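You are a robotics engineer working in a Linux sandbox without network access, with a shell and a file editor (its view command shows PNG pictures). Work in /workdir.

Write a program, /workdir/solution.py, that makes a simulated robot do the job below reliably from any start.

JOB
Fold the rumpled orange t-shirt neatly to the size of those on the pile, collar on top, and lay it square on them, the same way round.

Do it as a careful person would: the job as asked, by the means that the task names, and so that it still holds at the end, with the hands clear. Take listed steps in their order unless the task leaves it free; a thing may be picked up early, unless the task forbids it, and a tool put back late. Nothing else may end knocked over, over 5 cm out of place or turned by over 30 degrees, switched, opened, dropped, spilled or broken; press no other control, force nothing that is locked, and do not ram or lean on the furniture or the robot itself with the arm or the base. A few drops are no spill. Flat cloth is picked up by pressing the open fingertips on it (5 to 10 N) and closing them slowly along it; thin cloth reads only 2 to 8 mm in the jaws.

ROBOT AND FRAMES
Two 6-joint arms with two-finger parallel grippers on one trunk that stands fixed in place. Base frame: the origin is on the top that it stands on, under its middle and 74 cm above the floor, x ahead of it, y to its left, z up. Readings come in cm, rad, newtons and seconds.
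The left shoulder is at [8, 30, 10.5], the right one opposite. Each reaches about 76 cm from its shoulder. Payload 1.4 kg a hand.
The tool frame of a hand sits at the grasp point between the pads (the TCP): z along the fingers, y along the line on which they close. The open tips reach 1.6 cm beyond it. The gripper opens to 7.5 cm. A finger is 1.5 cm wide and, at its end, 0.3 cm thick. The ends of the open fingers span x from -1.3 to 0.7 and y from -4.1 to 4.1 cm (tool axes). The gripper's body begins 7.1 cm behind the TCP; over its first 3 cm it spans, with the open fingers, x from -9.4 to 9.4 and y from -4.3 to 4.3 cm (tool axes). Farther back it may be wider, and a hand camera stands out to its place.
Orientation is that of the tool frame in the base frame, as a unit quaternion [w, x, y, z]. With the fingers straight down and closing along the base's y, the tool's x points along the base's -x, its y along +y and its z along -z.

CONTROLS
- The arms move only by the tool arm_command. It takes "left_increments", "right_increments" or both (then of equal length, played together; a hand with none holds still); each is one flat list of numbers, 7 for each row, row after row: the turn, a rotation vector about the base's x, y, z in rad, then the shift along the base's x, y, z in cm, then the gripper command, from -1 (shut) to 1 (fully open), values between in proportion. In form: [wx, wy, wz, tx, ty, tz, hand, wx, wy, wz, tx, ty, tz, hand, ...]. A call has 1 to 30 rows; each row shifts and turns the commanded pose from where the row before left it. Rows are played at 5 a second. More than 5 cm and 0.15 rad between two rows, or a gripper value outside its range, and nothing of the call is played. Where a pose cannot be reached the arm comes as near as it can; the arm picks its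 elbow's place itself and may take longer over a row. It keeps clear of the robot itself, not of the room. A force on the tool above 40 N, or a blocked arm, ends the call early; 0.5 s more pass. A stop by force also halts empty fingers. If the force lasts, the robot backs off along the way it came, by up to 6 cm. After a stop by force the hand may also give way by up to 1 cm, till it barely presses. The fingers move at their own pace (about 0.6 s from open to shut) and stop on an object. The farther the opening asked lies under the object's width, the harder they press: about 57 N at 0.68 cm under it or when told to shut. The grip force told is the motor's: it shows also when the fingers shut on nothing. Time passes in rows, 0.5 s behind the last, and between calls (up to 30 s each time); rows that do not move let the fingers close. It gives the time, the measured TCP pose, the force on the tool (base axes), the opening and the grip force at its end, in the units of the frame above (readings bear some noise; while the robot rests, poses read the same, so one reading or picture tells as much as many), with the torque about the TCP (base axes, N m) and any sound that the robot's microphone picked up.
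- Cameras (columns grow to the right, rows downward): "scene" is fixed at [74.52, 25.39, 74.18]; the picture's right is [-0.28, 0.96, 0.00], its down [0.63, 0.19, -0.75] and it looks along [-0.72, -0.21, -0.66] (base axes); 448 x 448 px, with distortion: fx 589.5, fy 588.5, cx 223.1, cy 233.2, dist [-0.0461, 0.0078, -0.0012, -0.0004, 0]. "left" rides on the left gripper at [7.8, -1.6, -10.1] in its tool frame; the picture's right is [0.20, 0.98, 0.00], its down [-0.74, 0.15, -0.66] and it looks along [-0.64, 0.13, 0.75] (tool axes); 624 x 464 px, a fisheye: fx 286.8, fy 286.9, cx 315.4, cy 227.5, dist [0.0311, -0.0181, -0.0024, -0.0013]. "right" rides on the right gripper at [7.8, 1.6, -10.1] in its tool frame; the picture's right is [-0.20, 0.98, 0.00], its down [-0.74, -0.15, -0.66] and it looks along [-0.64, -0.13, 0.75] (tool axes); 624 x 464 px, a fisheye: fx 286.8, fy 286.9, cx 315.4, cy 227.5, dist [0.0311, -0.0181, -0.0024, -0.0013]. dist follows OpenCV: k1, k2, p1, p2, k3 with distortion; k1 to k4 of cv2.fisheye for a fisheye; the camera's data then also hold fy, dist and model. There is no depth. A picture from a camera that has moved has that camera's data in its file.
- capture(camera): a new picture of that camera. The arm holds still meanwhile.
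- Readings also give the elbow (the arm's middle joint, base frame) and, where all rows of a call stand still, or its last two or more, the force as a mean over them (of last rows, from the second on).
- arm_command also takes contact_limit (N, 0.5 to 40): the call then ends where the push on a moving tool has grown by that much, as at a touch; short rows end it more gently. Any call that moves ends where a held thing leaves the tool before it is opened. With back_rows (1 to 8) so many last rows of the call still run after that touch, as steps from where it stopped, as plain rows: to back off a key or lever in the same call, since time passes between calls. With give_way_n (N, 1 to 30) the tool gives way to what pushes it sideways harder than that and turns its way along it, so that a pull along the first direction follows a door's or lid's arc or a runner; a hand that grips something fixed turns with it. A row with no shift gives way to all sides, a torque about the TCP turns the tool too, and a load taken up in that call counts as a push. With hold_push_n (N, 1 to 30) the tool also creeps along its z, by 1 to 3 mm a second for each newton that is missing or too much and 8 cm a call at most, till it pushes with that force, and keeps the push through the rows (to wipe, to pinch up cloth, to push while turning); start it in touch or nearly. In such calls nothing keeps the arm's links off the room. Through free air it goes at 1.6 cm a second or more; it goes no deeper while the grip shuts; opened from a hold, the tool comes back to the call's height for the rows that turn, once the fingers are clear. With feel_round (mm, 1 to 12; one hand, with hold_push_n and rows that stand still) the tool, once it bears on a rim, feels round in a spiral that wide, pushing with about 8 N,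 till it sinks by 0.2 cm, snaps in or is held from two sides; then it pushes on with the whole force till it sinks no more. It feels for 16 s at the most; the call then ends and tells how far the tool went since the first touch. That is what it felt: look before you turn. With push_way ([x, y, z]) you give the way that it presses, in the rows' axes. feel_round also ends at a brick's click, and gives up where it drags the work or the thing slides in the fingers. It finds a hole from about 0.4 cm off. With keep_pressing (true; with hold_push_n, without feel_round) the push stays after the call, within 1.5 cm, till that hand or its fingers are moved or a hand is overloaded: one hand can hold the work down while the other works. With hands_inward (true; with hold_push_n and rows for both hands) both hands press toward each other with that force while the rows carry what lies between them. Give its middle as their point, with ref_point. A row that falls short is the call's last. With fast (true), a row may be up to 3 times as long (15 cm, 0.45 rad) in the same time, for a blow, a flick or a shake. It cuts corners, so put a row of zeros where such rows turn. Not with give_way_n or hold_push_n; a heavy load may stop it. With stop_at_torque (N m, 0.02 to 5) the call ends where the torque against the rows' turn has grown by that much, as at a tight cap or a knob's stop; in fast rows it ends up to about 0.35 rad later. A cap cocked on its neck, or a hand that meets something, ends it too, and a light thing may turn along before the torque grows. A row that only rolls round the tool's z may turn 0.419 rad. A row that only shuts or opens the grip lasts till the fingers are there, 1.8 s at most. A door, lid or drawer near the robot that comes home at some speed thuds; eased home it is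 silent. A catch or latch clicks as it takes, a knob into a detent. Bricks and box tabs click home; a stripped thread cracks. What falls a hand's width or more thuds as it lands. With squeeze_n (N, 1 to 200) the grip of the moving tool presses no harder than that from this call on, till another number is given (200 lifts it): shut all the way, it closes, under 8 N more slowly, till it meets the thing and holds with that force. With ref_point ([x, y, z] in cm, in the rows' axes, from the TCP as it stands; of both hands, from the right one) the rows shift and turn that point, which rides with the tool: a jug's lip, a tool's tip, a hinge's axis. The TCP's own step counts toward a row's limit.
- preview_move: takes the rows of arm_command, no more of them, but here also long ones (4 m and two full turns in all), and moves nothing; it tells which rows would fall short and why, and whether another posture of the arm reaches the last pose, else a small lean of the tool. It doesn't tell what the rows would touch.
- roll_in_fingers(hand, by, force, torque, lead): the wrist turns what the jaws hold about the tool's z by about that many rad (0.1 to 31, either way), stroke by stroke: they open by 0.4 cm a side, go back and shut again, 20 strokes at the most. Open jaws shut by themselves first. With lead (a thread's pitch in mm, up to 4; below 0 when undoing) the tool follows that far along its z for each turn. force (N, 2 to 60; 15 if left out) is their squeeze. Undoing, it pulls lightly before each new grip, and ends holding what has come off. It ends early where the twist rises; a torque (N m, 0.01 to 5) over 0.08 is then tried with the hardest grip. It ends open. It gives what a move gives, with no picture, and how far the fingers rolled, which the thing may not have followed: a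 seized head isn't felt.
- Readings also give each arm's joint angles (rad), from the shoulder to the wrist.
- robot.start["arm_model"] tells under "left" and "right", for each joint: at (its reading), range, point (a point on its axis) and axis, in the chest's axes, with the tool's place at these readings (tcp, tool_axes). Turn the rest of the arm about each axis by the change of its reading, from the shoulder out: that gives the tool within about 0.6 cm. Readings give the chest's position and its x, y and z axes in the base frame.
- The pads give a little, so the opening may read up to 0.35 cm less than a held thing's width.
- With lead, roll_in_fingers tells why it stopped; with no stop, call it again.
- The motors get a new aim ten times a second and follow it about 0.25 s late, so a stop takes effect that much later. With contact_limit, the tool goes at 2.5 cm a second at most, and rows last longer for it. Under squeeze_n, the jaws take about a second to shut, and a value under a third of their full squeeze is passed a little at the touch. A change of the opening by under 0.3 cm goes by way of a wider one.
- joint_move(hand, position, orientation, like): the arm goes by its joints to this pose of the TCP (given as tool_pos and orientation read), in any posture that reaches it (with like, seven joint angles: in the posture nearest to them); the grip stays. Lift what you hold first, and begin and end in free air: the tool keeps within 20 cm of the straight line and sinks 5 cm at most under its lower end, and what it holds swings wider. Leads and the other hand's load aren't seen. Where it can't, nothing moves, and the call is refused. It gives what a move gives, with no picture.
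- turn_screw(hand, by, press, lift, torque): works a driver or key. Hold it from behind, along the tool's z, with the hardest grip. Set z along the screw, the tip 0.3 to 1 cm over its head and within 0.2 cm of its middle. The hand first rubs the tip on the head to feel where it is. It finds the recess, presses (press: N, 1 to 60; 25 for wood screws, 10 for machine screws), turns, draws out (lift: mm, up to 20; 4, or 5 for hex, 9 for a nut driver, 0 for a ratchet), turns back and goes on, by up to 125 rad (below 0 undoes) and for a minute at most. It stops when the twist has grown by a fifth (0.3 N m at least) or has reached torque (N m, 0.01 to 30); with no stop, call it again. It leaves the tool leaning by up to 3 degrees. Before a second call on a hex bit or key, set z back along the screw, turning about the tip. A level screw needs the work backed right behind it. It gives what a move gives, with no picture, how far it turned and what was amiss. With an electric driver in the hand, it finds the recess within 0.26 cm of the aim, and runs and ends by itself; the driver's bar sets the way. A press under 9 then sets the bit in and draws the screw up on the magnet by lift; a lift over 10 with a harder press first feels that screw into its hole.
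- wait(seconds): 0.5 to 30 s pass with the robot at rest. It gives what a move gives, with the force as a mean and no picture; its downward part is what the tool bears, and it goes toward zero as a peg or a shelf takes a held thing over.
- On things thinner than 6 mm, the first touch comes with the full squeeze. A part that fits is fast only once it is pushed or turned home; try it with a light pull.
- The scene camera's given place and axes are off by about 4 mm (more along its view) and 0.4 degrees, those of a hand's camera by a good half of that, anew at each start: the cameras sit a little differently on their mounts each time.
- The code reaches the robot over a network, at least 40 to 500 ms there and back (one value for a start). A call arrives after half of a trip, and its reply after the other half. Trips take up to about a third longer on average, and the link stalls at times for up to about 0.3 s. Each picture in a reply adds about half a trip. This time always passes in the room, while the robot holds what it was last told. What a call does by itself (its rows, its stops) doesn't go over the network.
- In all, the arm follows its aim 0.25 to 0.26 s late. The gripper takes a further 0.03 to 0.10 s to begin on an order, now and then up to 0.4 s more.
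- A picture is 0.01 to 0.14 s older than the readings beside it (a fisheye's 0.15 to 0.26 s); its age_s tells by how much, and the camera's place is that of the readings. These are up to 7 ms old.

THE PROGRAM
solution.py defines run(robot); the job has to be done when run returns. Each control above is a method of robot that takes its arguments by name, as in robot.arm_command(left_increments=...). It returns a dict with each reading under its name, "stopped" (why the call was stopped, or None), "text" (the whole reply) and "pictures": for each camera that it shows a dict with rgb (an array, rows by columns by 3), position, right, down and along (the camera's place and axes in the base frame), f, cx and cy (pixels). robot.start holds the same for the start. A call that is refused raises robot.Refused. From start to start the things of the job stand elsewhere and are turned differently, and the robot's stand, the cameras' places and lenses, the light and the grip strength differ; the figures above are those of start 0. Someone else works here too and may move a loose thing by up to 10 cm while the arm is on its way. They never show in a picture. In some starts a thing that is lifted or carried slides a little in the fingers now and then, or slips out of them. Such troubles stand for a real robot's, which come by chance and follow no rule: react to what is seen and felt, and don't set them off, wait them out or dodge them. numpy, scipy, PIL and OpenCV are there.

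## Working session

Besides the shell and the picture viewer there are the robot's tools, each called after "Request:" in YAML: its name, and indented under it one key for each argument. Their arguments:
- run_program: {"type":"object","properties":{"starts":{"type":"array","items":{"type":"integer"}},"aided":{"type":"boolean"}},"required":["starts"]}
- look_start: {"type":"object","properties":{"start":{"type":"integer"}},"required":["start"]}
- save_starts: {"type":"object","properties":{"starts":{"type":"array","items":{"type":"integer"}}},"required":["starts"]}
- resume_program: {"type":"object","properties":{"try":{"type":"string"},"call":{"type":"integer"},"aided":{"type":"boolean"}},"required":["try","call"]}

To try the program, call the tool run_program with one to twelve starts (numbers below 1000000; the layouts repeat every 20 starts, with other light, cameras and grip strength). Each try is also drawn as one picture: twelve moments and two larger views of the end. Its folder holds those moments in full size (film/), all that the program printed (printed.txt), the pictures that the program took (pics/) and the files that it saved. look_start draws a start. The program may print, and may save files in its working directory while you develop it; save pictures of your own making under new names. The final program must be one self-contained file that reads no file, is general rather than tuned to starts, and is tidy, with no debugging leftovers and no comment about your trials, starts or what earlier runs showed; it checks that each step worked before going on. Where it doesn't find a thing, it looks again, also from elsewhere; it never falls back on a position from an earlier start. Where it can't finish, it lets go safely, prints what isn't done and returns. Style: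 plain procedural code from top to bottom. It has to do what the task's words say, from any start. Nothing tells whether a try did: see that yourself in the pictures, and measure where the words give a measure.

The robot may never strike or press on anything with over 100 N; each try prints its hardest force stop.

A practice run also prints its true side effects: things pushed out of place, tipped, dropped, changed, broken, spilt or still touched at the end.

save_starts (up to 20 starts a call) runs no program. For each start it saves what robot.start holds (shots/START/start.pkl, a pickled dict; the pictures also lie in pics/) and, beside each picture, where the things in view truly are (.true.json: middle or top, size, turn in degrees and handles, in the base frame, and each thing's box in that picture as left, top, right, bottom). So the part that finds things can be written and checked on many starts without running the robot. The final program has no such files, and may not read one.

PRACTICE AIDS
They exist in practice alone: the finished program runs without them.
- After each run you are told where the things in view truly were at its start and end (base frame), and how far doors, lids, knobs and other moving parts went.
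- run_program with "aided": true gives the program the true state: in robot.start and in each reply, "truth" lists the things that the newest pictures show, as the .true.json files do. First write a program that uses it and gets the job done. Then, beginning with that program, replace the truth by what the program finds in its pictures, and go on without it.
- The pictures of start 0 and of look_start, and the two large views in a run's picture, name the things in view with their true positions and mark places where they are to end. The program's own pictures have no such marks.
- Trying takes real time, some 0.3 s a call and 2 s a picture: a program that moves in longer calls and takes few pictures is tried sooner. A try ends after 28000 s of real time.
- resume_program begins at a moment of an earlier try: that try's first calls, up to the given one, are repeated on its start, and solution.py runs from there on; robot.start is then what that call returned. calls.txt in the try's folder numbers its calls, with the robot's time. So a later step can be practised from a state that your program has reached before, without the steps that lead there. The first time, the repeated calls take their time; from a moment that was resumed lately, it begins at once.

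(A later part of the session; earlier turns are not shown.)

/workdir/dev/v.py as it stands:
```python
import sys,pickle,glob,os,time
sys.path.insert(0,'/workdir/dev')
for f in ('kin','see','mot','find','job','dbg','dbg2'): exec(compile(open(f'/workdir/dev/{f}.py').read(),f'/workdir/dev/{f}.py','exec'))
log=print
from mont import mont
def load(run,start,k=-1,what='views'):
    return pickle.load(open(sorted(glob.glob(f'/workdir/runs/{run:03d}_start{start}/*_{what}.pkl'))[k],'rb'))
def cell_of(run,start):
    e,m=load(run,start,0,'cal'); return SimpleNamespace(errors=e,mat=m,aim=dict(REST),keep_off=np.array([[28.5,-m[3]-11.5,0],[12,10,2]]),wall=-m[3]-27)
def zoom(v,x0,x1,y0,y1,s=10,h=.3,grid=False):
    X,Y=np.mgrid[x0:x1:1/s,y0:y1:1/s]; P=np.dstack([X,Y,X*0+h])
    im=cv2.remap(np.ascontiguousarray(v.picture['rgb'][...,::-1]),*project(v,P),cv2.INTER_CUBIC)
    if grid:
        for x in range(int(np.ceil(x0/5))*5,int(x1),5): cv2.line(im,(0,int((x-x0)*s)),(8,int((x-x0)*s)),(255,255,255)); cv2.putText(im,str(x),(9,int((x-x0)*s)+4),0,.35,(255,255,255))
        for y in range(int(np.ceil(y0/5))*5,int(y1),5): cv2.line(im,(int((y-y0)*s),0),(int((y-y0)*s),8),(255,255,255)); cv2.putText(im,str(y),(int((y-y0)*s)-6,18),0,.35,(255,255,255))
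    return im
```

Request:
run_program:
  starts: [20,23,24,25,26,27,30,31,32,33,34,36]
  aided: true

```text
start 20: the program ran to its end; ended at 604 s after 227 calls; force stops 0; side effects: none; picture: runs/024_start20/film.png
truly, at the start (base frame, cm): orange t-shirt middle [25.4, 13.1, 2.4], its own corners (two of the hem, then the upper outer ends) [[24.1, 15.8, 0.1], [23.4, 13.4, 0.1], [28.8, 8.8, 0.1], [17.2, 12.9, 0.7]], the middle of its top edge [31.3, 14.5, 1.0], 23% lying open; folded orange t-shirt middle [28.5, -27.5, 3.1], turned 91.0 degrees; cool pack middle [36.2, 50.5, 0.8], turned -179.0 degrees; test strip box middle [24.2, 50.7, 0.9], turned 178.0 degrees; blue mailer left inner wall middle [27.6, 61.5, 0.2], turned to 0.0 degrees (shut 90.0, open 0.0); blue mailer left wall top middle [27.6, 65.1, 0.2], turned to 0.0 degrees (shut 90.0, open 0.0); blue mailer left front ear middle [37.0, 69.8, 0.2], turned to -0.0 degrees (shut 90.0, open 0.0); blue mailer left outer wall middle [27.6, 68.8, 0.2], turned to 0.0 degrees (shut 90.0, open 0.0)
truly, at the end (base frame, cm): orange t-shirt middle [24.6, 8.0, 0.8], its own corners (two of the hem, then the upper outer ends) [[24.7, -13.1, 1.1], [18.6, -10.4, 0.8], [30.6, 19.0, 1.3], [22.2, 20.1, 2.1]], the middle of its top edge [25.3, 27.5, 0.2], 51% lying open; cool pack middle [36.2, 50.5, 0.8], turned -179.0 degrees; test strip box middle [24.2, 50.7, 0.9], turned 178.0 degrees; pond sample flask middle [12.5, 50.5, 1.0], turned -178.0 degrees; blue mailer left inner wall middle [27.6, 61.5, 0.2], turned to 0.0 degrees (shut 90.0, open 0.0); washing basket middle [-20.5, 13.0, 4.3], turned -90.0 degrees; blue mailer left wall top middle [27.6, 65.1, 0.2], turned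 to 0.0 degrees (shut 90.0, open 0.0); blue mailer left outer wall middle [27.6, 68.8, 0.2], turned to 0.0 degrees (shut 90.0, open 0.0); blue mailer left front ear middle [37.0, 69.8, 0.2], turned to -0.0 degrees (shut 90.0, open 0.0)
truly, parts that move: blue mailer left inner wall turns from 90 (shut) to 0 (open) degrees: 0 at the start, 0 to 0 on the way, 0 at the end; blue mailer left wall top turns from 90 (shut) to 0 (open) degrees: 0 at the start, 0 to 0 on the way, 0 at the end; blue mailer left front ear turns from 90 (shut) to 0 (open) degrees: -0 at the start, -0 to -0 on the way, -0 at the end; blue mailer left outer wall turns from 90 (shut) to 0 (open) degrees: 0 at the start, 0 to 0 on the way, 0 at the end; blue mailer left back ear turns from 90 (shut) to 0 (open) degrees: 0 at the start, 0 to 0 on the way, 0 at the end; blue mailer left lid wing turns from 90 (shut) to 0 (open) degrees: 0 at the start, 0 to 0 on the way, 0 at the end
Setback: the folded shirt is not like those on the pile
FAILED

start 23: the program ran to its end; ended at 601 s after 244 calls; force stops 0; side effects: club tee is still touched; picture: runs/024_start23/film.png
truly, at the start (base frame, cm): orange t-shirt middle [18.0, 8.2, 2.4], its own corners (two of the hem, then the upper outer ends) [[16.9, 11.1, 0.1], [16.0, 8.7, 0.1], [21.0, 3.7, 0.1], [9.8, 8.8, 0.7]], the middle of its top edge [24.1, 9.0, 1.0], 23% lying open; folded orange t-shirt middle [28.5, -27.5, 3.1], turned 91.0 degrees; cool pack middle [36.2, 50.5, 0.8], turned -179.0 degrees; test strip box middle [24.2, 50.7, 0.9], turned 178.0 degrees; blue mailer left inner wall middle [27.6, 61.5, 0.2], turned to 0.0 degrees (shut 90.0, open 0.0); blue mailer left wall top middle [27.6, 65.1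, 0.2], turned to 0.0 degrees (shut 90.0, open 0.0); blue mailer left front ear middle [37.0, 69.8, 0.2], turned to -0.0 degrees (shut 90.0, open 0.0); blue mailer left outer wall middle [27.6, 68.8, 0.2], turned to 0.0 degrees (shut 90.0, open 0.0)
truly, at the end (base frame, cm): orange t-shirt middle [31.4, 12.5, 1.8], its own corners (two of the hem, then the upper outer ends) [[28.6, -6.8, 0.2], [42.5, 5.8, 1.3], [28.9, 32.1, 6.7], [36.8, 4.7, 0.1]], the middle of its top edge [24.2, 17.1, 0.2], 34% lying open; test strip box middle [24.2, 50.7, 0.9], turned 178.0 degrees; cool pack middle [36.2, 50.5, 0.8], turned -179.0 degrees; folded orange t-shirt middle [28.5, -27.5, 3.1], turned 91.0 degrees; pond sample flask middle [12.5, 50.5, 1.0], turned -178.0 degrees; folded orange t-shirt middle [27.5, -27.9, 1.0], turned 89.0 degrees; blue mailer left inner wall middle [27.6, 61.5, 0.2], turned to 0.0 degrees (shut 90.0, open 0.0); blue mailer left outer wall middle [27.6, 68.8, 0.2], turned to 0.0 degrees (shut 90.0, open 0.0); blue mailer left back ear middle [18.3, 69.8, 0.2], turned to 0.0 degrees (shut 90.0, open 0.0); blue mailer left lid wing middle [8.7, 70.8, 0.2], turned to 0.0 degrees (shut 90.0, open 0.0)
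truly, parts that move: blue mailer left inner wall turns from 90 (shut) to 0 (open) degrees: 0 at the start, 0 to 0 on the way, 0 at the end; blue mailer left wall top turns from 90 (shut) to 0 (open) degrees: 0 at the start, 0 to 0 on the way, 0 at the end; blue mailer left front ear turns from 90 (shut) to 0 (open) degrees: -0 at the start, -0 to -0 on the way, -0 at the end; blue mailer left outer wall turns from 90 (shut) to 0 (open) degrees: 0 at the start, 0 to 0 on the way, 0 at the end; blue mailer left back ear turns from 90 (shut) to 0 (open) degrees: 0 at the start, 0 to 0 on the way, 0 at the end; blue mailer left lid wing turns from 90 (shut) to 0 (open) degrees: 0 at the start, 0 to 0 on the way, 0 at the end
Setback: the cloth slipped from the fingers
Setback: the cloth lies out of reach
Setback: the cloth lies out of reach
FAILED

start 24: the program ran to its end; ended at 603 s after 236 calls; force stops 0; side effects: club tee is still touched; picture: runs/024_start24/film.png
truly, at the start (base frame, cm): orange t-shirt middle [22.2, 9.4, 2.4], its own corners (two of the hem, then the upper outer ends) [[21.9, 12.4, 0.1], [20.4, 10.4, 0.1], [23.8, 4.2, 0.1], [14.4, 12.1, 0.7]], the middle of its top edge [28.2, 8.5, 1.0], 23% lying open; folded orange t-shirt middle [28.5, -27.5, 3.1], turned 91.0 degrees; folded orange t-shirt middle [27.5, -27.9, 1.0], turned 89.0 degrees; cool pack middle [36.2, 50.5, 0.8], turned -179.0 degrees; test strip box middle [24.2, 50.7, 0.9], turned 178.0 degrees; blue mailer left inner wall middle [27.6, 61.5, 0.2], turned to 0.0 degrees (shut 90.0, open 0.0); blue mailer left wall top middle [27.6, 65.1, 0.2], turned to 0.0 degrees (shut 90.0, open 0.0); blue mailer left front ear middle [37.0, 69.8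, 0.2], turned to -0.0 degrees (shut 90.0, open 0.0); blue mailer left outer wall middle [27.6, 68.8, 0.2], turned to 0.0 degrees (shut 90.0, open 0.0)
truly, at the end (base frame, cm): orange t-shirt middle [30.1, -27.6, 5.7], its own corners (two of the hem, then the upper outer ends) [[21.8, -28.9, 5.1], [22.0, -25.4, 4.7], [26.4, -30.4, 6.1], [27.9, -24.3, 5.2]], the middle of its top edge [20.6, -26.3, 4.3], 22% lying open; folded orange t-shirt middle [28.5, -27.5, 3.1], turned 91.0 degrees; folded orange t-shirt middle [27.5, -27.9, 1.0], turned 89.0 degrees
truly, parts that move: blue mailer left inner wall turns from 90 (shut) to 0 (open) degrees: 0 at the start, 0 to 0 on the way, 0 at the end; blue mailer left wall top turns from 90 (shut) to 0 (open) degrees: 0 at the start, 0 to 0 on the way, 0 at the end; blue mailer left front ear turns from 90 (shut) to 0 (open) degrees: -0 at the start, -0 to -0 on the way, -0 at the end; blue mailer left outer wall turns from 90 (shut) to 0 (open) degrees: 0 at the start, 0 to 0 on the way, 0 at the end; blue mailer left back ear turns from 90 (shut) to 0 (open) degrees: 0 at the start, 0 to 0 on the way, 0 at the end; blue mailer left lid wing turns from 90 (shut) to 0 (open) degrees: 0 at the start, 0 to 0 on the way, 0 at the end
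FAILED

start 25: the program ran to its end; ended at 346 s after 131 calls; force stops 0; side effects: none; picture: runs/024_start25/film.png
truly, at the start (base frame, cm): orange t-shirt middle [22.0, -0.4, 2.4], its own corners (two of the hem, then the upper outer ends) [[22.4, 2.6, 0.1], [20.5, 1.0, 0.1], [22.4, -5.9, 0.1], [15.1, 4.0, 0.7]], the middle of its top edge [27.7, -2.7, 1.0], 23% lying open; cool pack middle [36.2, 40.5, 0.8], turned -179.0 degrees; folded orange t-shirt middle [28.5, -37.5, 3.1], turned 91.0 degrees; folded orange t-shirt middle [27.5, -37.9, 1.0], turned 89.0 degrees; test strip box middle [24.2, 40.7, 0.9], turned 178.0 degrees; blue mailer left inner wall middle [27.6, 51.5, 0.2], turned to 0.0 degrees (shut 90.0, open 0.0); blue mailer left wall top middle [27.6, 55.1, 0.2], turned to 0.0 degrees (shut 90.0, open 0.0); blue mailer left front ear middle [37.0, 59.8, 0.2], turned to -0.0 degrees (shut 90.0, open 0.0); blue mailer left outer wall middle [27.6, 58.8, 0.2], turned to 0.0 degrees (shut 90.0, open 0.0); blue mailer left back ear middle [18.3, 59.8, 0.2], turned to 0.0 degrees (shut 90.0, open 0.0); blue mailer front wall middle [37.1, 72.5, 0.2], turned to 0.0 degrees (shut 90.0, open 0.0)
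truly, at the end (base frame, cm): orange t-shirt middle [29.4, -36.0, 5.5], its own corners (two of the hem, then the upper outer ends) [[21.7, -38.0, 4.9], [20.6, -32.8, 5.2], [26.2, -40.1, 5.7], [26.6, -33.5, 4.7]], the middle of its top edge [18.4, -35.7, 4.3], 28% lying open; folded orange t-shirt middle [28.5, -37.6, 3.1], turned 91.0 degrees; folded orange t-shirt middle [27.5, -37.9, 1.0], turned 89.0 degrees; test strip box middle [24.2, 40.7, 0.9], turned 178.0 degrees; cool pack middle [36.2, 40.5, 0.8], turned -179.0 degrees
truly, parts that move: blue mailer left inner wall turns from 90 (shut) to 0 (open) degrees: 0 at the start, 0 to 0 on the way, 0 at the end; blue mailer left wall top turns from 90 (shut) to 0 (open) degrees: 0 at the start, 0 to 0 on the way, 0 at the end; blue mailer left front ear turns from 90 (shut) to 0 (open) degrees: -0 at the start, -0 to -0 on the way, -0 at the end; blue mailer left outer wall turns from 90 (shut) to 0 (open) degrees: 0 at the start, 0 to 0 on the way, 0 at the end; blue mailer left back ear turns from 90 (shut) to 0 (open) degrees: 0 at the start, 0 to 0 on the way, 0 at the end; blue mailer front wall turns from 90 (shut) to 0 (open) degrees: 0 at the start, 0 to 0 on the way, 0 at the end; blue mailer left lid wing turns from 90 (shut) to 0 (open) degrees: 0 at the start, 0 to 0 on the way, 0 at the end; blue mailer back wall turns from 90 (shut) to 0 (open) degrees: -0 at the start, -0 to -0 on the way, -0 at the end
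Done: the shirt lies folded on the pile.

start 26: the program ran to its end; ended at 330 s after 131 calls; force stops 0; side effects: none; picture: runs/024_start26/film.png
truly, at the start (base frame, cm): orange t-shirt middle [20.4, 6.3, 2.4], its own corners (two of the hem, then the upper outer ends) [[20.9, 9.3, 0.1], [18.9, 7.7, 0.1], [20.6, 0.8, 0.1], [13.6, 10.9, 0.7]], the middle of its top edge [26.0, 3.9, 1.0], 23% lying open; cool pack middle [36.2, 40.5, 0.8], turned -179.0 degrees; folded orange t-shirt middle [28.5, -37.5, 3.1], turned 91.0 degrees; folded orange t-shirt middle [27.5, -37.9, 1.0], turned 89.0 degrees; test strip box middle [24.2, 40.7, 0.9], turned 178.0 degrees; blue mailer left inner wall middle [27.6, 51.5, 0.2], turned to 0.0 degrees (shut 90.0, open 0.0); blue mailer left wall top middle [27.6, 55.1, 0.2], turned to 0.0 degrees (shut 90.0, open 0.0); pond sample flask middle [12.5, 40.5, 1.0], turned -178.0 degrees; blue mailer left front ear middle [37.0, 59.8, 0.2], turned to -0.0 degrees (shut 90.0, open 0.0); blue mailer left outer wall middle [27.6, 58.8, 0.2], turned to 0.0 degrees (shut 90.0, open 0.0); blue mailer front wall middle [37.1, 72.5, 0.2], turned to 0.0 degrees (shut 90.0, open 0.0)
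truly, at the end (base frame, cm): orange t-shirt middle [29.5, -36.9, 5.5], its own corners (two of the hem, then the upper outer ends) [[21.1, -37.9, 4.9], [20.4, -33.6, 4.5], [27.0, -41.4, 5.7], [29.2, -33.3, 4.6]], the middle of its top edge [18.5, -37.9, 4.4], 27% lying open; folded orange t-shirt middle [28.5, -37.5, 3.1], turned 91.0 degrees; folded orange t-shirt middle [27.5, -37.9, 1.0], turned 89.0 degrees
truly, parts that move: blue mailer left inner wall turns from 90 (shut) to 0 (open) degrees: 0 at the start, 0 to 0 on the way, 0 at the end; blue mailer left wall top turns from 90 (shut) to 0 (open) degrees: 0 at the start, 0 to 0 on the way, 0 at the end; blue mailer left front ear turns from 90 (shut) to 0 (open) degrees: -0 at the start, -0 to -0 on the way, -0 at the end; blue mailer left outer wall turns from 90 (shut) to 0 (open) degrees: 0 at the start, 0 to 0 on the way, 0 at the end; blue mailer front wall turns from 90 (shut) to 0 (open) degrees: 0 at the start, 0 to 0 on the way, 0 at the end; blue mailer left back ear turns from 90 (shut) to 0 (open) degrees: 0 at the start, 0 to 0 on the way, 0 at the end; blue mailer left lid wing turns from 90 (shut) to 0 (open) degrees: 0 at the start, 0 to 0 on the way, 0 at the end; blue mailer back wall turns from 90 (shut) to 0 (open) degrees: -0 at the start, -0 to -0 on the way, -0 at the end
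Done: the shirt lies folded on the pile.

start 27: the program ran to its end; ended at 457 s after 183 calls; force stops 0; side effects: none; picture: runs/024_start27/film.png
truly, at the start (base frame, cm): orange t-shirt middle [27.7, 9.4, 2.4], its own corners (two of the hem, then the upper outer ends) [[28.2, 12.4, 0.1], [26.2, 10.8, 0.1], [27.9, 3.9, 0.1], [20.9, 14.1, 0.7]], the middle of its top edge [33.2, 6.9, 1.0], 23% lying open; folded orange t-shirt middle [28.5, -27.5, 3.1], turned 91.0 degrees; folded orange t-shirt middle [27.5, -27.9, 1.0], turned 89.0 degrees; cool pack middle [36.2, 50.5, 0.8], turned -179.0 degrees; test strip box middle [24.2, 50.7, 0.9], turned 178.0 degrees; blue mailer left inner wall middle [27.6, 61.5, 0.2], turned to 0.0 degrees (shut 90.0, open 0.0); blue mailer left wall top middle [27.6, 65.1, 0.2], turned to 0.0 degrees (shut 90.0, open 0.0); blue mailer left front ear middle [37.0, 69.8, 0.2], turned to -0.0 degrees (shut 90.0, open 0.0); blue mailer left outer wall middle [27.6, 68.8, 0.2], turned to 0.0 degrees (shut 90.0, open 0.0)
truly, at the end (base frame, cm): orange t-shirt middle [30.8, -28.4, 5.8], its own corners (two of the hem, then the upper outer ends) [[24.8, -34.9, 4.4], [39.8, -24.6, 4.0], [34.2, -22.3, 4.6], [27.7, -27.8, 4.3]], the middle of its top edge [18.7, -27.2, 4.3], 29% lying open; folded orange t-shirt middle [28.5, -27.5, 3.1], turned 91.0 degrees; folded orange t-shirt middle [27.5, -27.9, 1.0], turned 89.0 degrees
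truly, parts that move: blue mailer left inner wall turns from 90 (shut) to 0 (open) degrees: 0 at the start, 0 to 0 on the way, 0 at the end; blue mailer left wall top turns from 90 (shut) to 0 (open) degrees: 0 at the start, 0 to 0 on the way, 0 at the end; blue mailer left front ear turns from 90 (shut) to 0 (open) degrees: -0 at the start, -0 to -0 on the way, -0 at the end; blue mailer left outer wall turns from 90 (shut) to 0 (open) degrees: 0 at the start, 0 to 0 on the way, 0 at the end; blue mailer left back ear turns from 90 (shut) to 0 (open) degrees: 0 at the start, 0 to 0 on the way, 0 at the end; blue mailer left lid wing turns from 90 (shut) to 0 (open) degrees: 0 at the start, 0 to 0 on the way, 0 at the end
Done: the shirt lies folded on the pile.

start 30: the program ran to its end; ended at 603 s after 254 calls; force stops 0; side effects: none; picture: runs/024_start30/film.png
truly, at the start (base frame, cm): orange t-shirt middle [22.6, 0.1, 2.4], its own corners (two of the hem, then the upper outer ends) [[23.1, 3.1, 0.1], [21.1, 1.5, 0.1], [22.7, -5.4, 0.1], [15.9, 4.8, 0.7]], the middle of its top edge [28.1, -2.4, 1.0], 23% lying open; cool pack middle [36.2, 40.5, 0.8], turned -179.0 degrees; folded orange t-shirt middle [28.5, -37.5, 3.1], turned 91.0 degrees; folded orange t-shirt middle [27.5, -37.9, 1.0], turned 89.0 degrees; test strip box middle [24.2, 40.7, 0.9], turned 178.0 degrees; blue mailer left inner wall middle [27.6, 51.5, 0.2], turned to 0.0 degrees (shut 90.0, open 0.0); blue mailer left wall top middle [27.6, 55.1, 0.2], turned to 0.0 degrees (shut 90.0, open 0.0); blue mailer left front ear middle [37.0, 59.8, 0.2], turned to -0.0 degrees (shut 90.0, open 0.0); blue mailer left outer wall middle [27.6, 58.8, 0.2],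 turned to 0.0 degrees (shut 90.0, open 0.0); blue mailer front wall middle [37.1, 72.5, 0.2], turned to 0.0 degrees (shut 90.0, open 0.0)
truly, at the end (base frame, cm): orange t-shirt middle [22.5, 9.5, 0.8], its own corners (two of the hem, then the upper outer ends) [[12.8, -17.2, 1.3], [38.9, -1.8, 1.3], [20.8, 18.8, 0.6], [35.4, 4.9, 1.3]], the middle of its top edge [22.4, 26.7, 0.9], 50% lying open; test strip box middle [24.2, 40.7, 0.9], turned 178.0 degrees
truly, parts that move: blue mailer left inner wall turns from 90 (shut) to 0 (open) degrees: 0 at the start, 0 to 0 on the way, 0 at the end; blue mailer left wall top turns from 90 (shut) to 0 (open) degrees: 0 at the start, 0 to 0 on the way, 0 at the end; blue mailer left front ear turns from 90 (shut) to 0 (open) degrees: -0 at the start, -0 to -0 on the way, -0 at the end; blue mailer left outer wall turns from 90 (shut) to 0 (open) degrees: 0 at the start, 0 to 0 on the way, 0 at the end; blue mailer front wall turns from 90 (shut) to 0 (open) degrees: 0 at the start, 0 to 0 on the way, 0 at the end; blue mailer left back ear turns from 90 (shut) to 0 (open) degrees: 0 at the start, 0 to 0 on the way, 0 at the end; blue mailer left lid wing turns from 90 (shut) to 0 (open) degrees: 0 at the start, 0 to 0 on the way, 0 at the end; blue mailer back wall turns from 90 (shut) to 0 (open) degrees: -0 at the start, -0 to -0 on the way, -0 at the end
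Setback: the folded shirt is not like those on the pile
Setback: the cloth lies out of reach
FAILED

start 31: the program ran to its end; ended at 601 s after 223 calls; force stops 0; side effects: none; picture: runs/024_start31/film.png
truly, at the start (base frame, cm): orange t-shirt middle [19.2, 9.7, 2.4], its own corners (two of the hem, then the upper outer ends) [[17.4, 12.2, 0.1], [17.2, 9.7, 0.1], [23.2, 6.1, 0.1], [11.1, 8.2, 0.7]], the middle of its top edge [24.9, 12.0, 1.0], 24% lying open; folded orange t-shirt middle [28.5, -27.5, 3.1], turned 91.0 degrees; folded orange t-shirt middle [27.5, -27.9, 1.0], turned 89.0 degrees; cool pack middle [36.2, 50.5, 0.8], turned -179.0 degrees; test strip box middle [24.2, 50.7, 0.9], turned 178.0 degrees; blue mailer left inner wall middle [27.6, 61.5, 0.2], turned to 0.0 degrees (shut 90.0, open 0.0); blue mailer left wall top middle [27.6, 65.1, 0.2], turned to 0.0 degrees (shut 90.0, open 0.0); blue mailer left front ear middle [37.0, 69.8, 0.2], turned to -0.0 degrees (shut 90.0, open 0.0); blue mailer left outer wall middle [27.6, 68.8, 0.2], turned to 0.0 degrees (shut 90.0, open 0.0)
truly, at the end (base frame, cm): orange t-shirt middle [25.6, 7.1, 0.8], its own corners (two of the hem, then the upper outer ends) [[22.6, -14.4, 1.0], [17.4, -13.1, 0.7], [34.9, 16.3, 0.7], [23.9, 19.2, 1.6]], the middle of its top edge [30.3, 26.1, 0.2], 49% lying open; folded orange t-shirt middle [28.5, -27.5, 3.1], turned 91.0 degrees; folded orange t-shirt middle [27.5, -27.9, 1.0], turned 89.0 degrees; test strip box middle [24.2, 50.7, 0.9], turned 178.0 degrees; pond sample flask middle [12.5, 50.5, 1.0], turned -178.0 degrees; cool pack middle [36.2, 50.5, 0.8], turned -179.0 degrees; washing basket middle [-20.5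, 13.0, 4.3], turned -90.0 degrees
truly, parts that move: blue mailer left inner wall turns from 90 (shut) to 0 (open) degrees: 0 at the start, 0 to 0 on the way, 0 at the end; blue mailer left wall top turns from 90 (shut) to 0 (open) degrees: 0 at the start, 0 to 0 on the way, 0 at the end; blue mailer left front ear turns from 90 (shut) to 0 (open) degrees: -0 at the start, -0 to -0 on the way, -0 at the end; blue mailer left outer wall turns from 90 (shut) to 0 (open) degrees: 0 at the start, 0 to 0 on the way, 0 at the end; blue mailer left back ear turns from 90 (shut) to 0 (open) degrees: 0 at the start, 0 to 0 on the way, 0 at the end; blue mailer left lid wing turns from 90 (shut) to 0 (open) degrees: 0 at the start, 0 to 0 on the way, 0 at the end; blue mailer back wall turns from 90 (shut) to 0 (open) degrees: -0 at the start, -0 to -0 on the way, -0 at the end
FAILED

start 32: the program ran to its end; ended at 341 s after 132 calls; force stops 0; side effects: none; picture: runs/024_start32/film.png
truly, at the start (base frame, cm): orange t-shirt middle [23.7, 10.6, 2.4], its own corners (two of the hem, then the upper outer ends) [[22.0, 13.1, 0.1], [21.7, 10.6, 0.1], [27.7, 6.9, 0.1], [15.6, 9.1, 0.7]], the middle of its top edge [29.4, 12.9, 1.0], 24% lying open; folded orange t-shirt middle [28.5, -27.5, 3.1], turned 91.0 degrees; folded orange t-shirt middle [27.5, -27.9, 1.0], turned 89.0 degrees; cool pack middle [36.2, 50.5, 0.8], turned -179.0 degrees; test strip box middle [24.2, 50.7, 0.9], turned 178.0 degrees; blue mailer left inner wall middle [27.6, 61.5, 0.2], turned to 0.0 degrees (shut 90.0, open 0.0); blue mailer left wall top middle [27.6, 65.1, 0.2], turned to 0.0 degrees (shut 90.0, open 0.0); blue mailer left front ear middle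 [37.0, 69.8, 0.2], turned to -0.0 degrees (shut 90.0, open 0.0); blue mailer left outer wall middle [27.6, 68.8, 0.2], turned to 0.0 degrees (shut 90.0, open 0.0)
truly, at the end (base frame, cm): orange t-shirt middle [29.8, -27.4, 5.6], its own corners (two of the hem, then the upper outer ends) [[21.9, -29.2, 4.9], [23.8, -22.4, 4.7], [25.1, -32.6, 5.9], [29.1, -23.0, 5.1]], the middle of its top edge [18.1, -27.7, 4.4], 27% lying open; folded orange t-shirt middle [28.5, -27.5, 3.1], turned 91.0 degrees; folded orange t-shirt middle [27.5, -27.9, 1.0], turned 89.0 degrees
truly, parts that move: blue mailer left inner wall turns from 90 (shut) to 0 (open) degrees: 0 at the start, 0 to 0 on the way, 0 at the end; blue mailer left wall top turns from 90 (shut) to 0 (open) degrees: 0 at the start, 0 to 0 on the way, 0 at the end; blue mailer left front ear turns from 90 (shut) to 0 (open) degrees: -0 at the start, -0 to -0 on the way, -0 at the end; blue mailer left outer wall turns from 90 (shut) to 0 (open) degrees: 0 at the start, 0 to 0 on the way, 0 at the end; blue mailer left back ear turns from 90 (shut) to 0 (open) degrees: 0 at the start, 0 to 0 on the way, 0 at the end; blue mailer left lid wing turns from 90 (shut) to 0 (open) degrees: 0 at the start, 0 to 0 on the way, 0 at the end
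Done: the shirt lies folded on the pile.

start 33: the program ran to its end; ended at 529 s after 244 calls; force stops 0; side effects: none; picture: runs/024_start33/film.png
truly, at the start (base frame, cm): orange t-shirt middle [15.3, 7.5, 2.4], its own corners (two of the hem, then the upper outer ends) [[14.1, 10.4, 0.1], [13.2, 8.0, 0.1], [18.2, 3.0, 0.1], [7.0, 8.0, 0.7]], the middle of its top edge [21.3, 8.3, 1.0], 23% lying open; folded orange t-shirt middle [28.5, -27.5, 3.1], turned 91.0 degrees; folded orange t-shirt middle [27.5, -27.9, 1.0], turned 89.0 degrees; cool pack middle [36.2, 50.5, 0.8], turned -179.0 degrees; test strip box middle [24.2, 50.7, 0.9], turned 178.0 degrees; blue mailer left inner wall middle [27.6, 61.5, 0.2], turned to 0.0 degrees (shut 90.0, open 0.0); blue mailer left wall top middle [27.6, 65.1, 0.2], turned to 0.0 degrees (shut 90.0, open 0.0); blue mailer left front ear middle [37.0, 69.8, 0.2], turned to -0.0 degrees (shut 90.0, open 0.0); blue mailer left outer wall middle [27.6, 68.8, 0.2], turned to 0.0 degrees (shut 90.0, open 0.0)
truly, at the end (base frame, cm): orange t-shirt middle [25.7, 8.6, 0.7], its own corners (two of the hem, then the upper outer ends) [[20.7, -10.7, 2.1], [16.1, -11.8, 1.4], [33.7, 17.8, 1.0], [23.0, 21.5, 1.0]], the middle of its top edge [31.5, 27.4, 0.2], 49% lying open; folded orange t-shirt middle [28.5, -27.5, 3.1], turned 91.0 degrees; folded orange t-shirt middle [27.5, -27.9, 1.0], turned 89.0 degrees; cool pack middle [36.2, 50.5, 0.8], turned -179.0 degrees; test strip box middle [24.2, 50.7, 0.9], turned 178.0 degrees; pond sample flask middle [12.5, 50.5, 1.0], turned -178.0 degrees; blue mailer left inner wall middle [27.6, 61.5, 0.2], turned to 0.0 degrees (shut 90.0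, open 0.0); blue mailer left outer wall middle [27.6, 68.8, 0.2], turned to 0.0 degrees (shut 90.0, open 0.0); blue mailer left back ear middle [18.3, 69.8, 0.2], turned to 0.0 degrees (shut 90.0, open 0.0)
truly, parts that move: blue mailer left inner wall turns from 90 (shut) to 0 (open) degrees: 0 at the start, 0 to 0 on the way, 0 at the end; blue mailer left wall top turns from 90 (shut) to 0 (open) degrees: 0 at the start, 0 to 0 on the way, 0 at the end; blue mailer left front ear turns from 90 (shut) to 0 (open) degrees: -0 at the start, -0 to -0 on the way, -0 at the end; blue mailer left outer wall turns from 90 (shut) to 0 (open) degrees: 0 at the start, 0 to 0 on the way, 0 at the end; blue mailer left back ear turns from 90 (shut) to 0 (open) degrees: 0 at the start, 0 to 0 on the way, 0 at the end; blue mailer left lid wing turns from 90 (shut) to 0 (open) degrees: 0 at the start, 0 to 0 on the way, 0 at the end; blue mailer back wall turns from 90 (shut) to 0 (open) degrees: -0 at the start, -0 to -0 on the way, -0 at the end; blue mailer front wall turns from 90 (shut) to 0 (open) degrees: 0 at the start, 0 to 0 on the way, 0 at the end
Setback: the cloth slipped from the fingers
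Setback: the cloth slipped from the fingers
Setback: the cloth slipped from the fingers
Setback: the cloth slipped from the fingers
Setback: the cloth slipped from the fingers
Setback: a move fell short
Not done: the shirt is not folded and laid square on the pile.

start 34: the program ran to its end; ended at 398 s after 147 calls; force stops 0; side effects: none; picture: runs/024_start34/film.png
truly, at the start (base frame, cm): orange t-shirt middle [24.0, 6.7, 2.4], its own corners (two of the hem, then the upper outer ends) [[24.0, 9.8, 0.1], [22.3, 8.0, 0.1], [24.9, 1.3, 0.1], [16.6, 10.4, 0.7]], the middle of its top edge [29.8, 5.1, 1.0], 23% lying open; folded orange t-shirt middle [28.5, -32.5, 3.1], turned 91.0 degrees; folded orange t-shirt middle [27.5, -32.9, 1.0], turned 89.0 degrees; cool pack middle [36.2, 45.5, 0.8], turned -179.0 degrees; test strip box middle [24.2, 45.7, 0.9], turned 178.0 degrees; blue mailer left inner wall middle [27.6, 56.5, 0.2], turned to 0.0 degrees (shut 90.0, open 0.0); blue mailer left wall top middle [27.6, 60.1, 0.2], turned to 0.0 degrees (shut 90.0, open 0.0); blue mailer left front ear middle [37.0, 64.8, 0.2], turned to -0.0 degrees (shut 90.0, open 0.0); blue mailer left outer wall middle [27.6, 63.8, 0.2], turned to 0.0 degrees (shut 90.0, open 0.0)
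truly, at the end (base frame, cm): orange t-shirt middle [29.2, -32.5, 5.5], its own corners (two of the hem, then the upper outer ends) [[22.2, -34.9, 5.1], [21.4, -31.3, 4.8], [26.6, -37.1, 5.7], [25.0, -29.4, 5.1]], the middle of its top edge [17.7, -32.1, 4.3], 28% lying open; folded orange t-shirt middle [28.4, -32.5, 3.1], turned 91.0 degrees; folded orange t-shirt middle [27.5, -32.9, 1.0], turned 89.0 degrees
truly, parts that move: blue mailer left inner wall turns from 90 (shut) to 0 (open) degrees: 0 at the start, 0 to 0 on the way, 0 at the end; blue mailer left wall top turns from 90 (shut) to 0 (open) degrees: 0 at the start, 0 to 0 on the way, 0 at the end; blue mailer left front ear turns from 90 (shut) to 0 (open) degrees: -0 at the start, -0 to -0 on the way, -0 at the end; blue mailer left outer wall turns from 90 (shut) to 0 (open) degrees: 0 at the start, 0 to 0 on the way, 0 at the end; blue mailer left back ear turns from 90 (shut) to 0 (open) degrees: 0 at the start, 0 to 0 on the way, 0 at the end; blue mailer left lid wing turns from 90 (shut) to 0 (open) degrees: 0 at the start, 0 to 0 on the way, 0 at the end; blue mailer back wall turns from 90 (shut) to 0 (open) degrees: -0 at the start, -0 to -0 on the way, -0 at the end; blue mailer lid turns from 90 (shut) to 0 (open) degrees: -0 at the start, -0 to -0 on the way, -0 at the end
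Done: the shirt lies folded on the pile.

start 36: the program ran to its end; ended at 608 s after 227 calls; force stops 0; side effects: none; picture: runs/024_start36/film.png
truly, at the start (base frame, cm): orange t-shirt middle [19.7, 10.6, 2.4], its own corners (two of the hem, then the upper outer ends) [[20.0, 13.6, 0.1], [18.1, 12.0, 0.1], [20.2, 5.2, 0.1], [12.6, 14.8, 0.7]], the middle of its top edge [25.4, 8.5, 1.0], 23% lying open; folded orange t-shirt middle [28.5, -27.5, 3.1], turned 91.0 degrees; folded orange t-shirt middle [27.5, -27.9, 1.0], turned 89.0 degrees; cool pack middle [36.2, 50.5, 0.8], turned -179.0 degrees; test strip box middle [24.2, 50.7, 0.9], turned 178.0 degrees; blue mailer left inner wall middle [27.6, 61.5, 0.2], turned to 0.0 degrees (shut 90.0, open 0.0); blue mailer left wall top middle [27.6, 65.1, 0.2], turned to 0.0 degrees (shut 90.0, open 0.0); blue mailer left front ear middle [37.0, 69.8, 0.2], turned to -0.0 degrees (shut 90.0, open 0.0); blue mailer left outer wall middle [27.6, 68.8, 0.2], turned to 0.0 degrees (shut 90.0, open 0.0)
truly, at the end (base frame, cm): orange t-shirt middle [24.7, 8.5, 0.6], its own corners (two of the hem, then the upper outer ends) [[31.8, -14.0, 0.2], [13.8, -12.6, 0.4], [26.9, 20.0, 1.0], [46.0, 15.5, 0.8]], the middle of its top edge [23.6, 28.0, 0.2], 77% lying open; folded orange t-shirt middle [28.5, -27.5, 3.1], turned 91.0 degrees; folded orange t-shirt middle [27.5, -27.9, 1.0], turned 89.0 degrees; cool pack middle [36.2, 50.5, 0.8], turned -179.0 degrees; test strip box middle [24.2, 50.7, 0.9], turned 178.0 degrees; pond sample flask middle [12.5, 50.5, 1.0], turned -178.0 degrees; blue mailer left inner wall middle [27.6, 61.5, 0.2], turned to 0.0 degrees (shut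 90.0, open 0.0); blue mailer left wall top middle [27.6, 65.1, 0.2], turned to 0.0 degrees (shut 90.0, open 0.0)
truly, parts that move: blue mailer left inner wall turns from 90 (shut) to 0 (open) degrees: 0 at the start, 0 to 0 on the way, 0 at the end; blue mailer left wall top turns from 90 (shut) to 0 (open) degrees: 0 at the start, 0 to 0 on the way, 0 at the end; blue mailer left front ear turns from 90 (shut) to 0 (open) degrees: -0 at the start, -0 to -0 on the way, -0 at the end; blue mailer left outer wall turns from 90 (shut) to 0 (open) degrees: 0 at the start, 0 to 0 on the way, 0 at the end; blue mailer left back ear turns from 90 (shut) to 0 (open) degrees: 0 at the start, 0 to 0 on the way, 0 at the end; blue mailer left lid wing turns from 90 (shut) to 0 (open) degrees: 0 at the start, 0 to 0 on the way, 0 at the end
Setback: the folded shirt is not like those on the pile
FAILED
```

```bash
cd /workdir; python3 dev/sum.py 24 | sed 's/<ROUBLE FAILED>//; s/ g\.[1-4][0-9]*\/\.[1-4][0-9]* \[/ [/g'; python3 dev/fin.py 24; grep -E "OVER|topview" runs/024_*/log.txt | sed 's/runs.024_start//; s/.log.txt//'
```

```text
20: A342 tr25 len39 A1047 b37 r2 A1208 b13(13.3,10.6) r0 A1121 b14(8.8,8.8) r0 A1125 b12(9.2,9.0) FAR88 HALF104 [42.59,18.35,0.99,1.11] [22.5,18.53,0.98,0.35] [21.51,19.52,0.97,0.41] PK119 [19.96,18.54,0.99,0.3,] <the folded shirt is not like th> PUT123 A353 tr131 tr144 len31 len43 A999 b54 r2 A1250 b6 r0 A1113 b8(8.9,8.3) r0 A1100 b8(9.2,8.3) FAR206 HALF222 [42.69,18.51,0.99,1.08] <time>  t 604
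23: A347 tr25 len38 A1023 b57 r2 OOR51 OOR52 OOR53 <the cloth slipped from the fing> PUT54 A1023 b58 r2 A1236 b2 r0 A1112 b18(9.2,8.5) r0 A1130 b11(9.6,9.7) FAR98 HALF114 [42.79,19.45,0.99,1.01] <the cloth lies out of reach> PUT118 A826 b34 rNone tr126 len39 A1180 b35 r0 A1064 b13(7.8,8.6) FAR160 HALF176 [42.96,18.62,0.95,1.04] <the cloth lies out of reach> PUT180 A765 tr188 len37 A770 tr211 len40 A1020 b70 tr234 len41 <time>  t 601
24: A352 tr25 tr37 len37 A1049 b45 r6 A704 tr75 len39 A640 tr99 len42 A1042 b34 rNone tr123 len38 A1062 b18 r6 A1001 b39 r2 A1193 b14(12.9,12.7) r0 A1155 b9(9.7,10.2) r0 A1137 b8(9.5,9.4) FAR196 HALF212 [42.39,18.37,0.98,0.84] [22.37,18.53,0.98,0.42] [21.41,19.45,0.98,0.38] PK227 [21.76,19.81,0.99,0.69] g.7/.73 g.64/.67 g.64/.67 g.62/.67 <time>  t 603
25: A360 tr25 len39 A1029 b20 r2 A1207 b9(13.1,10.5) r0 A1139 b15(10.1,8.6) r0 A1152 b6(9.8,9.5) FAR85 HALF101 [42.65,18.82,0.98,0.74] [22.58,19.07,0.98,0.47] [21.49,19.51,0.99,0.31] PK116 [22.07,20.26,0.99,0.71] g.7/.7 g.67/.62 g.65/.6 g.63/.59 CHK127 [22.03,19.88,0.99,0.87] <the shirt lies folded on the pi> t 345
26: A353 tr25 len39 A1021 b27 r2 A1212 b17(13.1,10.7) r0 A1161 b12(9.9,10.0) r0 A1164 b9(9.5,9.7) FAR85 HALF101 [42.74,18.08,0.98,0.85] [22.62,19.17,0.98,0.48] [21.53,19.11,0.98,0.52] PK116 [22.01,19.64,0.99,0.34] g.82/.83 g.82/.54 g.8/.49 g.78/.49 CHK127 [21.68,19.58,0.99,0.58] <the shirt lies folded on the pi> t 330
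27: A364 tr25 tr37 len42 A1116 b20 r7 A1101 b18 r2 A1131 b36(9.7,12.9) r0 A1166 b7(10.1,11.2) r0 A1119 b8(8.9,8.8) r0 A1133 b8(9.6,9.6) FAR121 HALF137 [42.36,18.76,0.99,0.94] [22.63,18.44,0.98,0.42] [21.95,19.54,0.98,0.49] PK152 [21.57,19.8,0.99,0.46] g.8/.47 [21.73,19.92,1.,0.42] g.68/.51 [21.29,19.91,1.,0.61] g.7/.82 g.67/.51 g.47/.49 g.46/.47 CHK179 [22.71,21.24,0.97,0.35] <the shirt lies folded on the pi> t 456
30: A359 tr25 len38 A1003 b50 r2 A1217 b6(12.9,11.1) r0 A1143 b11(9.8,8.8) r0 A1159 b7(9.6,9.7) FAR86 HALF102 [43.07,19.05,1.,0.93] [22.46,18.89,0.98,0.43] [21.71,19.5,0.99,0.35] PK117 [19.61,19.2,1.,0.22] <the folded shirt is not like th> PUT121 A379 tr129 tr142 len40 A973 b56 r2 A1230 b2 r0 A1139 b7(9.9,8.6) r0 A1149 b5(9.8,9.2) FAR202 HALF218 [43.05,19.3,1.,0.82] <the cloth lies out of reach> PUT222 A833 b84 tr230 len38 A772 tr254 <time>  t 602
31: A354 tr25 tr37 len39 A819 b16 rNone tr60 len40 A870 b38 r2 A977 b9 rNone tr99 len45 A1018 b21 rNone tr122 len41 A1063 b7 r6 A939 b44 r2 A1159 b25 r0 A1150 b6(10.0,11.0) r0 A1123 b8(9.5,8.8) r0 A1123 b8(9.4,9.4) FAR207 HALF223 <time>  t 601
32: A355 tr25 tr37 len36 A943 b50 r2 A1200 b7 r0 A1115 b8(9.4,9.3) FAR86 HALF102 [42.07,17.4,0.99,0.87] [22.5,18.54,0.98,0.44] [21.85,19.58,0.98,0.35] PK117 [22.64,18.75,0.99,0.79] g.81/.7 g.78/.67 g.78/.63 g.78/.63 CHK128 [22.39,19.67,0.99,0.35] <the shirt lies folded on the pi> t 340
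33: A345 tr25 OOR28 OOR29 OOR30 <the cloth slipped from the fing> PUT31 A346 tr39 OOR42 OOR43 OOR44 <the cloth slipped from the fing> PUT45 A346 tr53 OOR56 OOR57 OOR58 <the cloth slipped from the fing> PUT59 A346 tr67 OOR70 OOR71 OOR72 <the cloth slipped from the fing> PUT73 A346 tr81 OOR84 OOR85 OOR86 <the cloth slipped from the fing> PUT87 A305 tr95 len43 A1028 b24 r2 A1241 b3 r0 A1159 b44(12.2,7.3) r2 A1178 b47(12.5,7.7) r2 A1160 b86 tr168 len42 A926 b16 r2 A1149 b29(11.1,11.3) r0 A1162 b8(10.8,9.2) FAR216 HALF232 [42.59,17.89,0.99,1.22] OOR238 OOR239 OOR240 OOR241 <a move fell short> PUT241 <the shirt is not folded and lai> t 529
34: A350 tr25 len38 A1169 b35 r6 A1033 b28 r2 A1178 b21(12.1,13.1) r0 A1176 b10(10.2,10.2) r0 A1142 b8(9.6,8.8) FAR101 HALF117 [42.68,18.25,0.99,0.96] [22.34,18.72,0.98,0.41] [21.69,19.57,0.99,0.35] PK132 [22.12,19.18,0.99,0.62] g.65/.65 g.62/.62 g.6/.6 g.57/.6 CHK143 [22.21,20.27,0.99,0.31] <the shirt lies folded on the pi> t 398
36: A356 tr25 len40 A1041 b43 r2 A1253 b11 r0 A1155 b12(10.0,8.8) r0 A1166 b8(10.0,9.3) FAR84 HALF100 [42.79,17.67,0.99,1.09] [22.5,18.54,0.98,0.24] [21.51,19.65,0.98,0.41] PK115 [19.71,18.87,1.,0.47] <the folded shirt is not like th> PUT119 A369 tr127 tr139 len37 A879 b37 r2 A1281 b3 r0 A1140 b10(10.0,8.1) r0 A1161 b38(12.3,8.0) r0 A1005 b46 r2 A1170 b37(10.6,9.3) r0 <time>  t 608
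25 131 c [0.9 1.5 5.5] neck [-10.1   1.8   4.3] top 7.8 [[10.0, -7.4, 5.9], [10.1, 11.3, 6.3], [-9.5, 10.4, 4.7], [-9.3, -8.8, 5.4]]
26 131 c [1.  0.6 5.5] neck [-10.   -0.4   4.4] top 7.9 [[9.6, -8.5, 6.6], [9.4, 10.9, 5.9], [-9.6, 8.6, 6.3], [-9.6, -8.7, 4.8]]
27 183 c [ 2.3 -0.9  5.8] neck [-9.8  0.3  4.3] top 9.4 [[9.7, -8.7, 6.2], [11.1, 8.2, 6.0], [-10.0, 8.2, 5.8], [-8.8, -10.2, 6.2]]
32 132 c [1.3 0.1 5.6] neck [-10.4  -0.2   4.4] top 8.0 [[11.2, 8.8, 5.6], [-9.4, 9.2, 4.2], [-10.5, -7.2, 5.0], [10.2, -8.8, 5.9]]
34 147 c [0.7 0.  5.5] neck [-10.8   0.4   4.3] top 7.8 [[10.5, -8.8, 5.5], [9.4, 9.6, 4.9], [-10.3, 9.1, 4.5], [-9.8, -9.0, 5.3]]
20:topview vs side [0.11 0.82]
24:topview vs side [0.12 0.77]
25:topview vs side [0.19 0.64]
25:OVER [ 0.47 -0.39  0.93  1.58] [-1.12  2.05]
26:topview vs side [0.23 0.58]
26:OVER [ 0.45 -0.08  1.27  0.96] [-1.06  0.28]
27:topview vs side [0.41 0.79]
27:OVER [0.32 1.28 1.13 0.47] [-1.45  1.03]
30:topview vs side [0.49 0.59]
32:topview vs side [0.25 0.79]
32:OVER [0.46 0.07 0.83 0.32] [-1.68  1.14]
34:topview vs side [0.39 0.61]
34:OVER [0.77 0.47 0.34 0.42] [-1.68  1.  ]
36:topview vs side [0.18 0.8 ]
```

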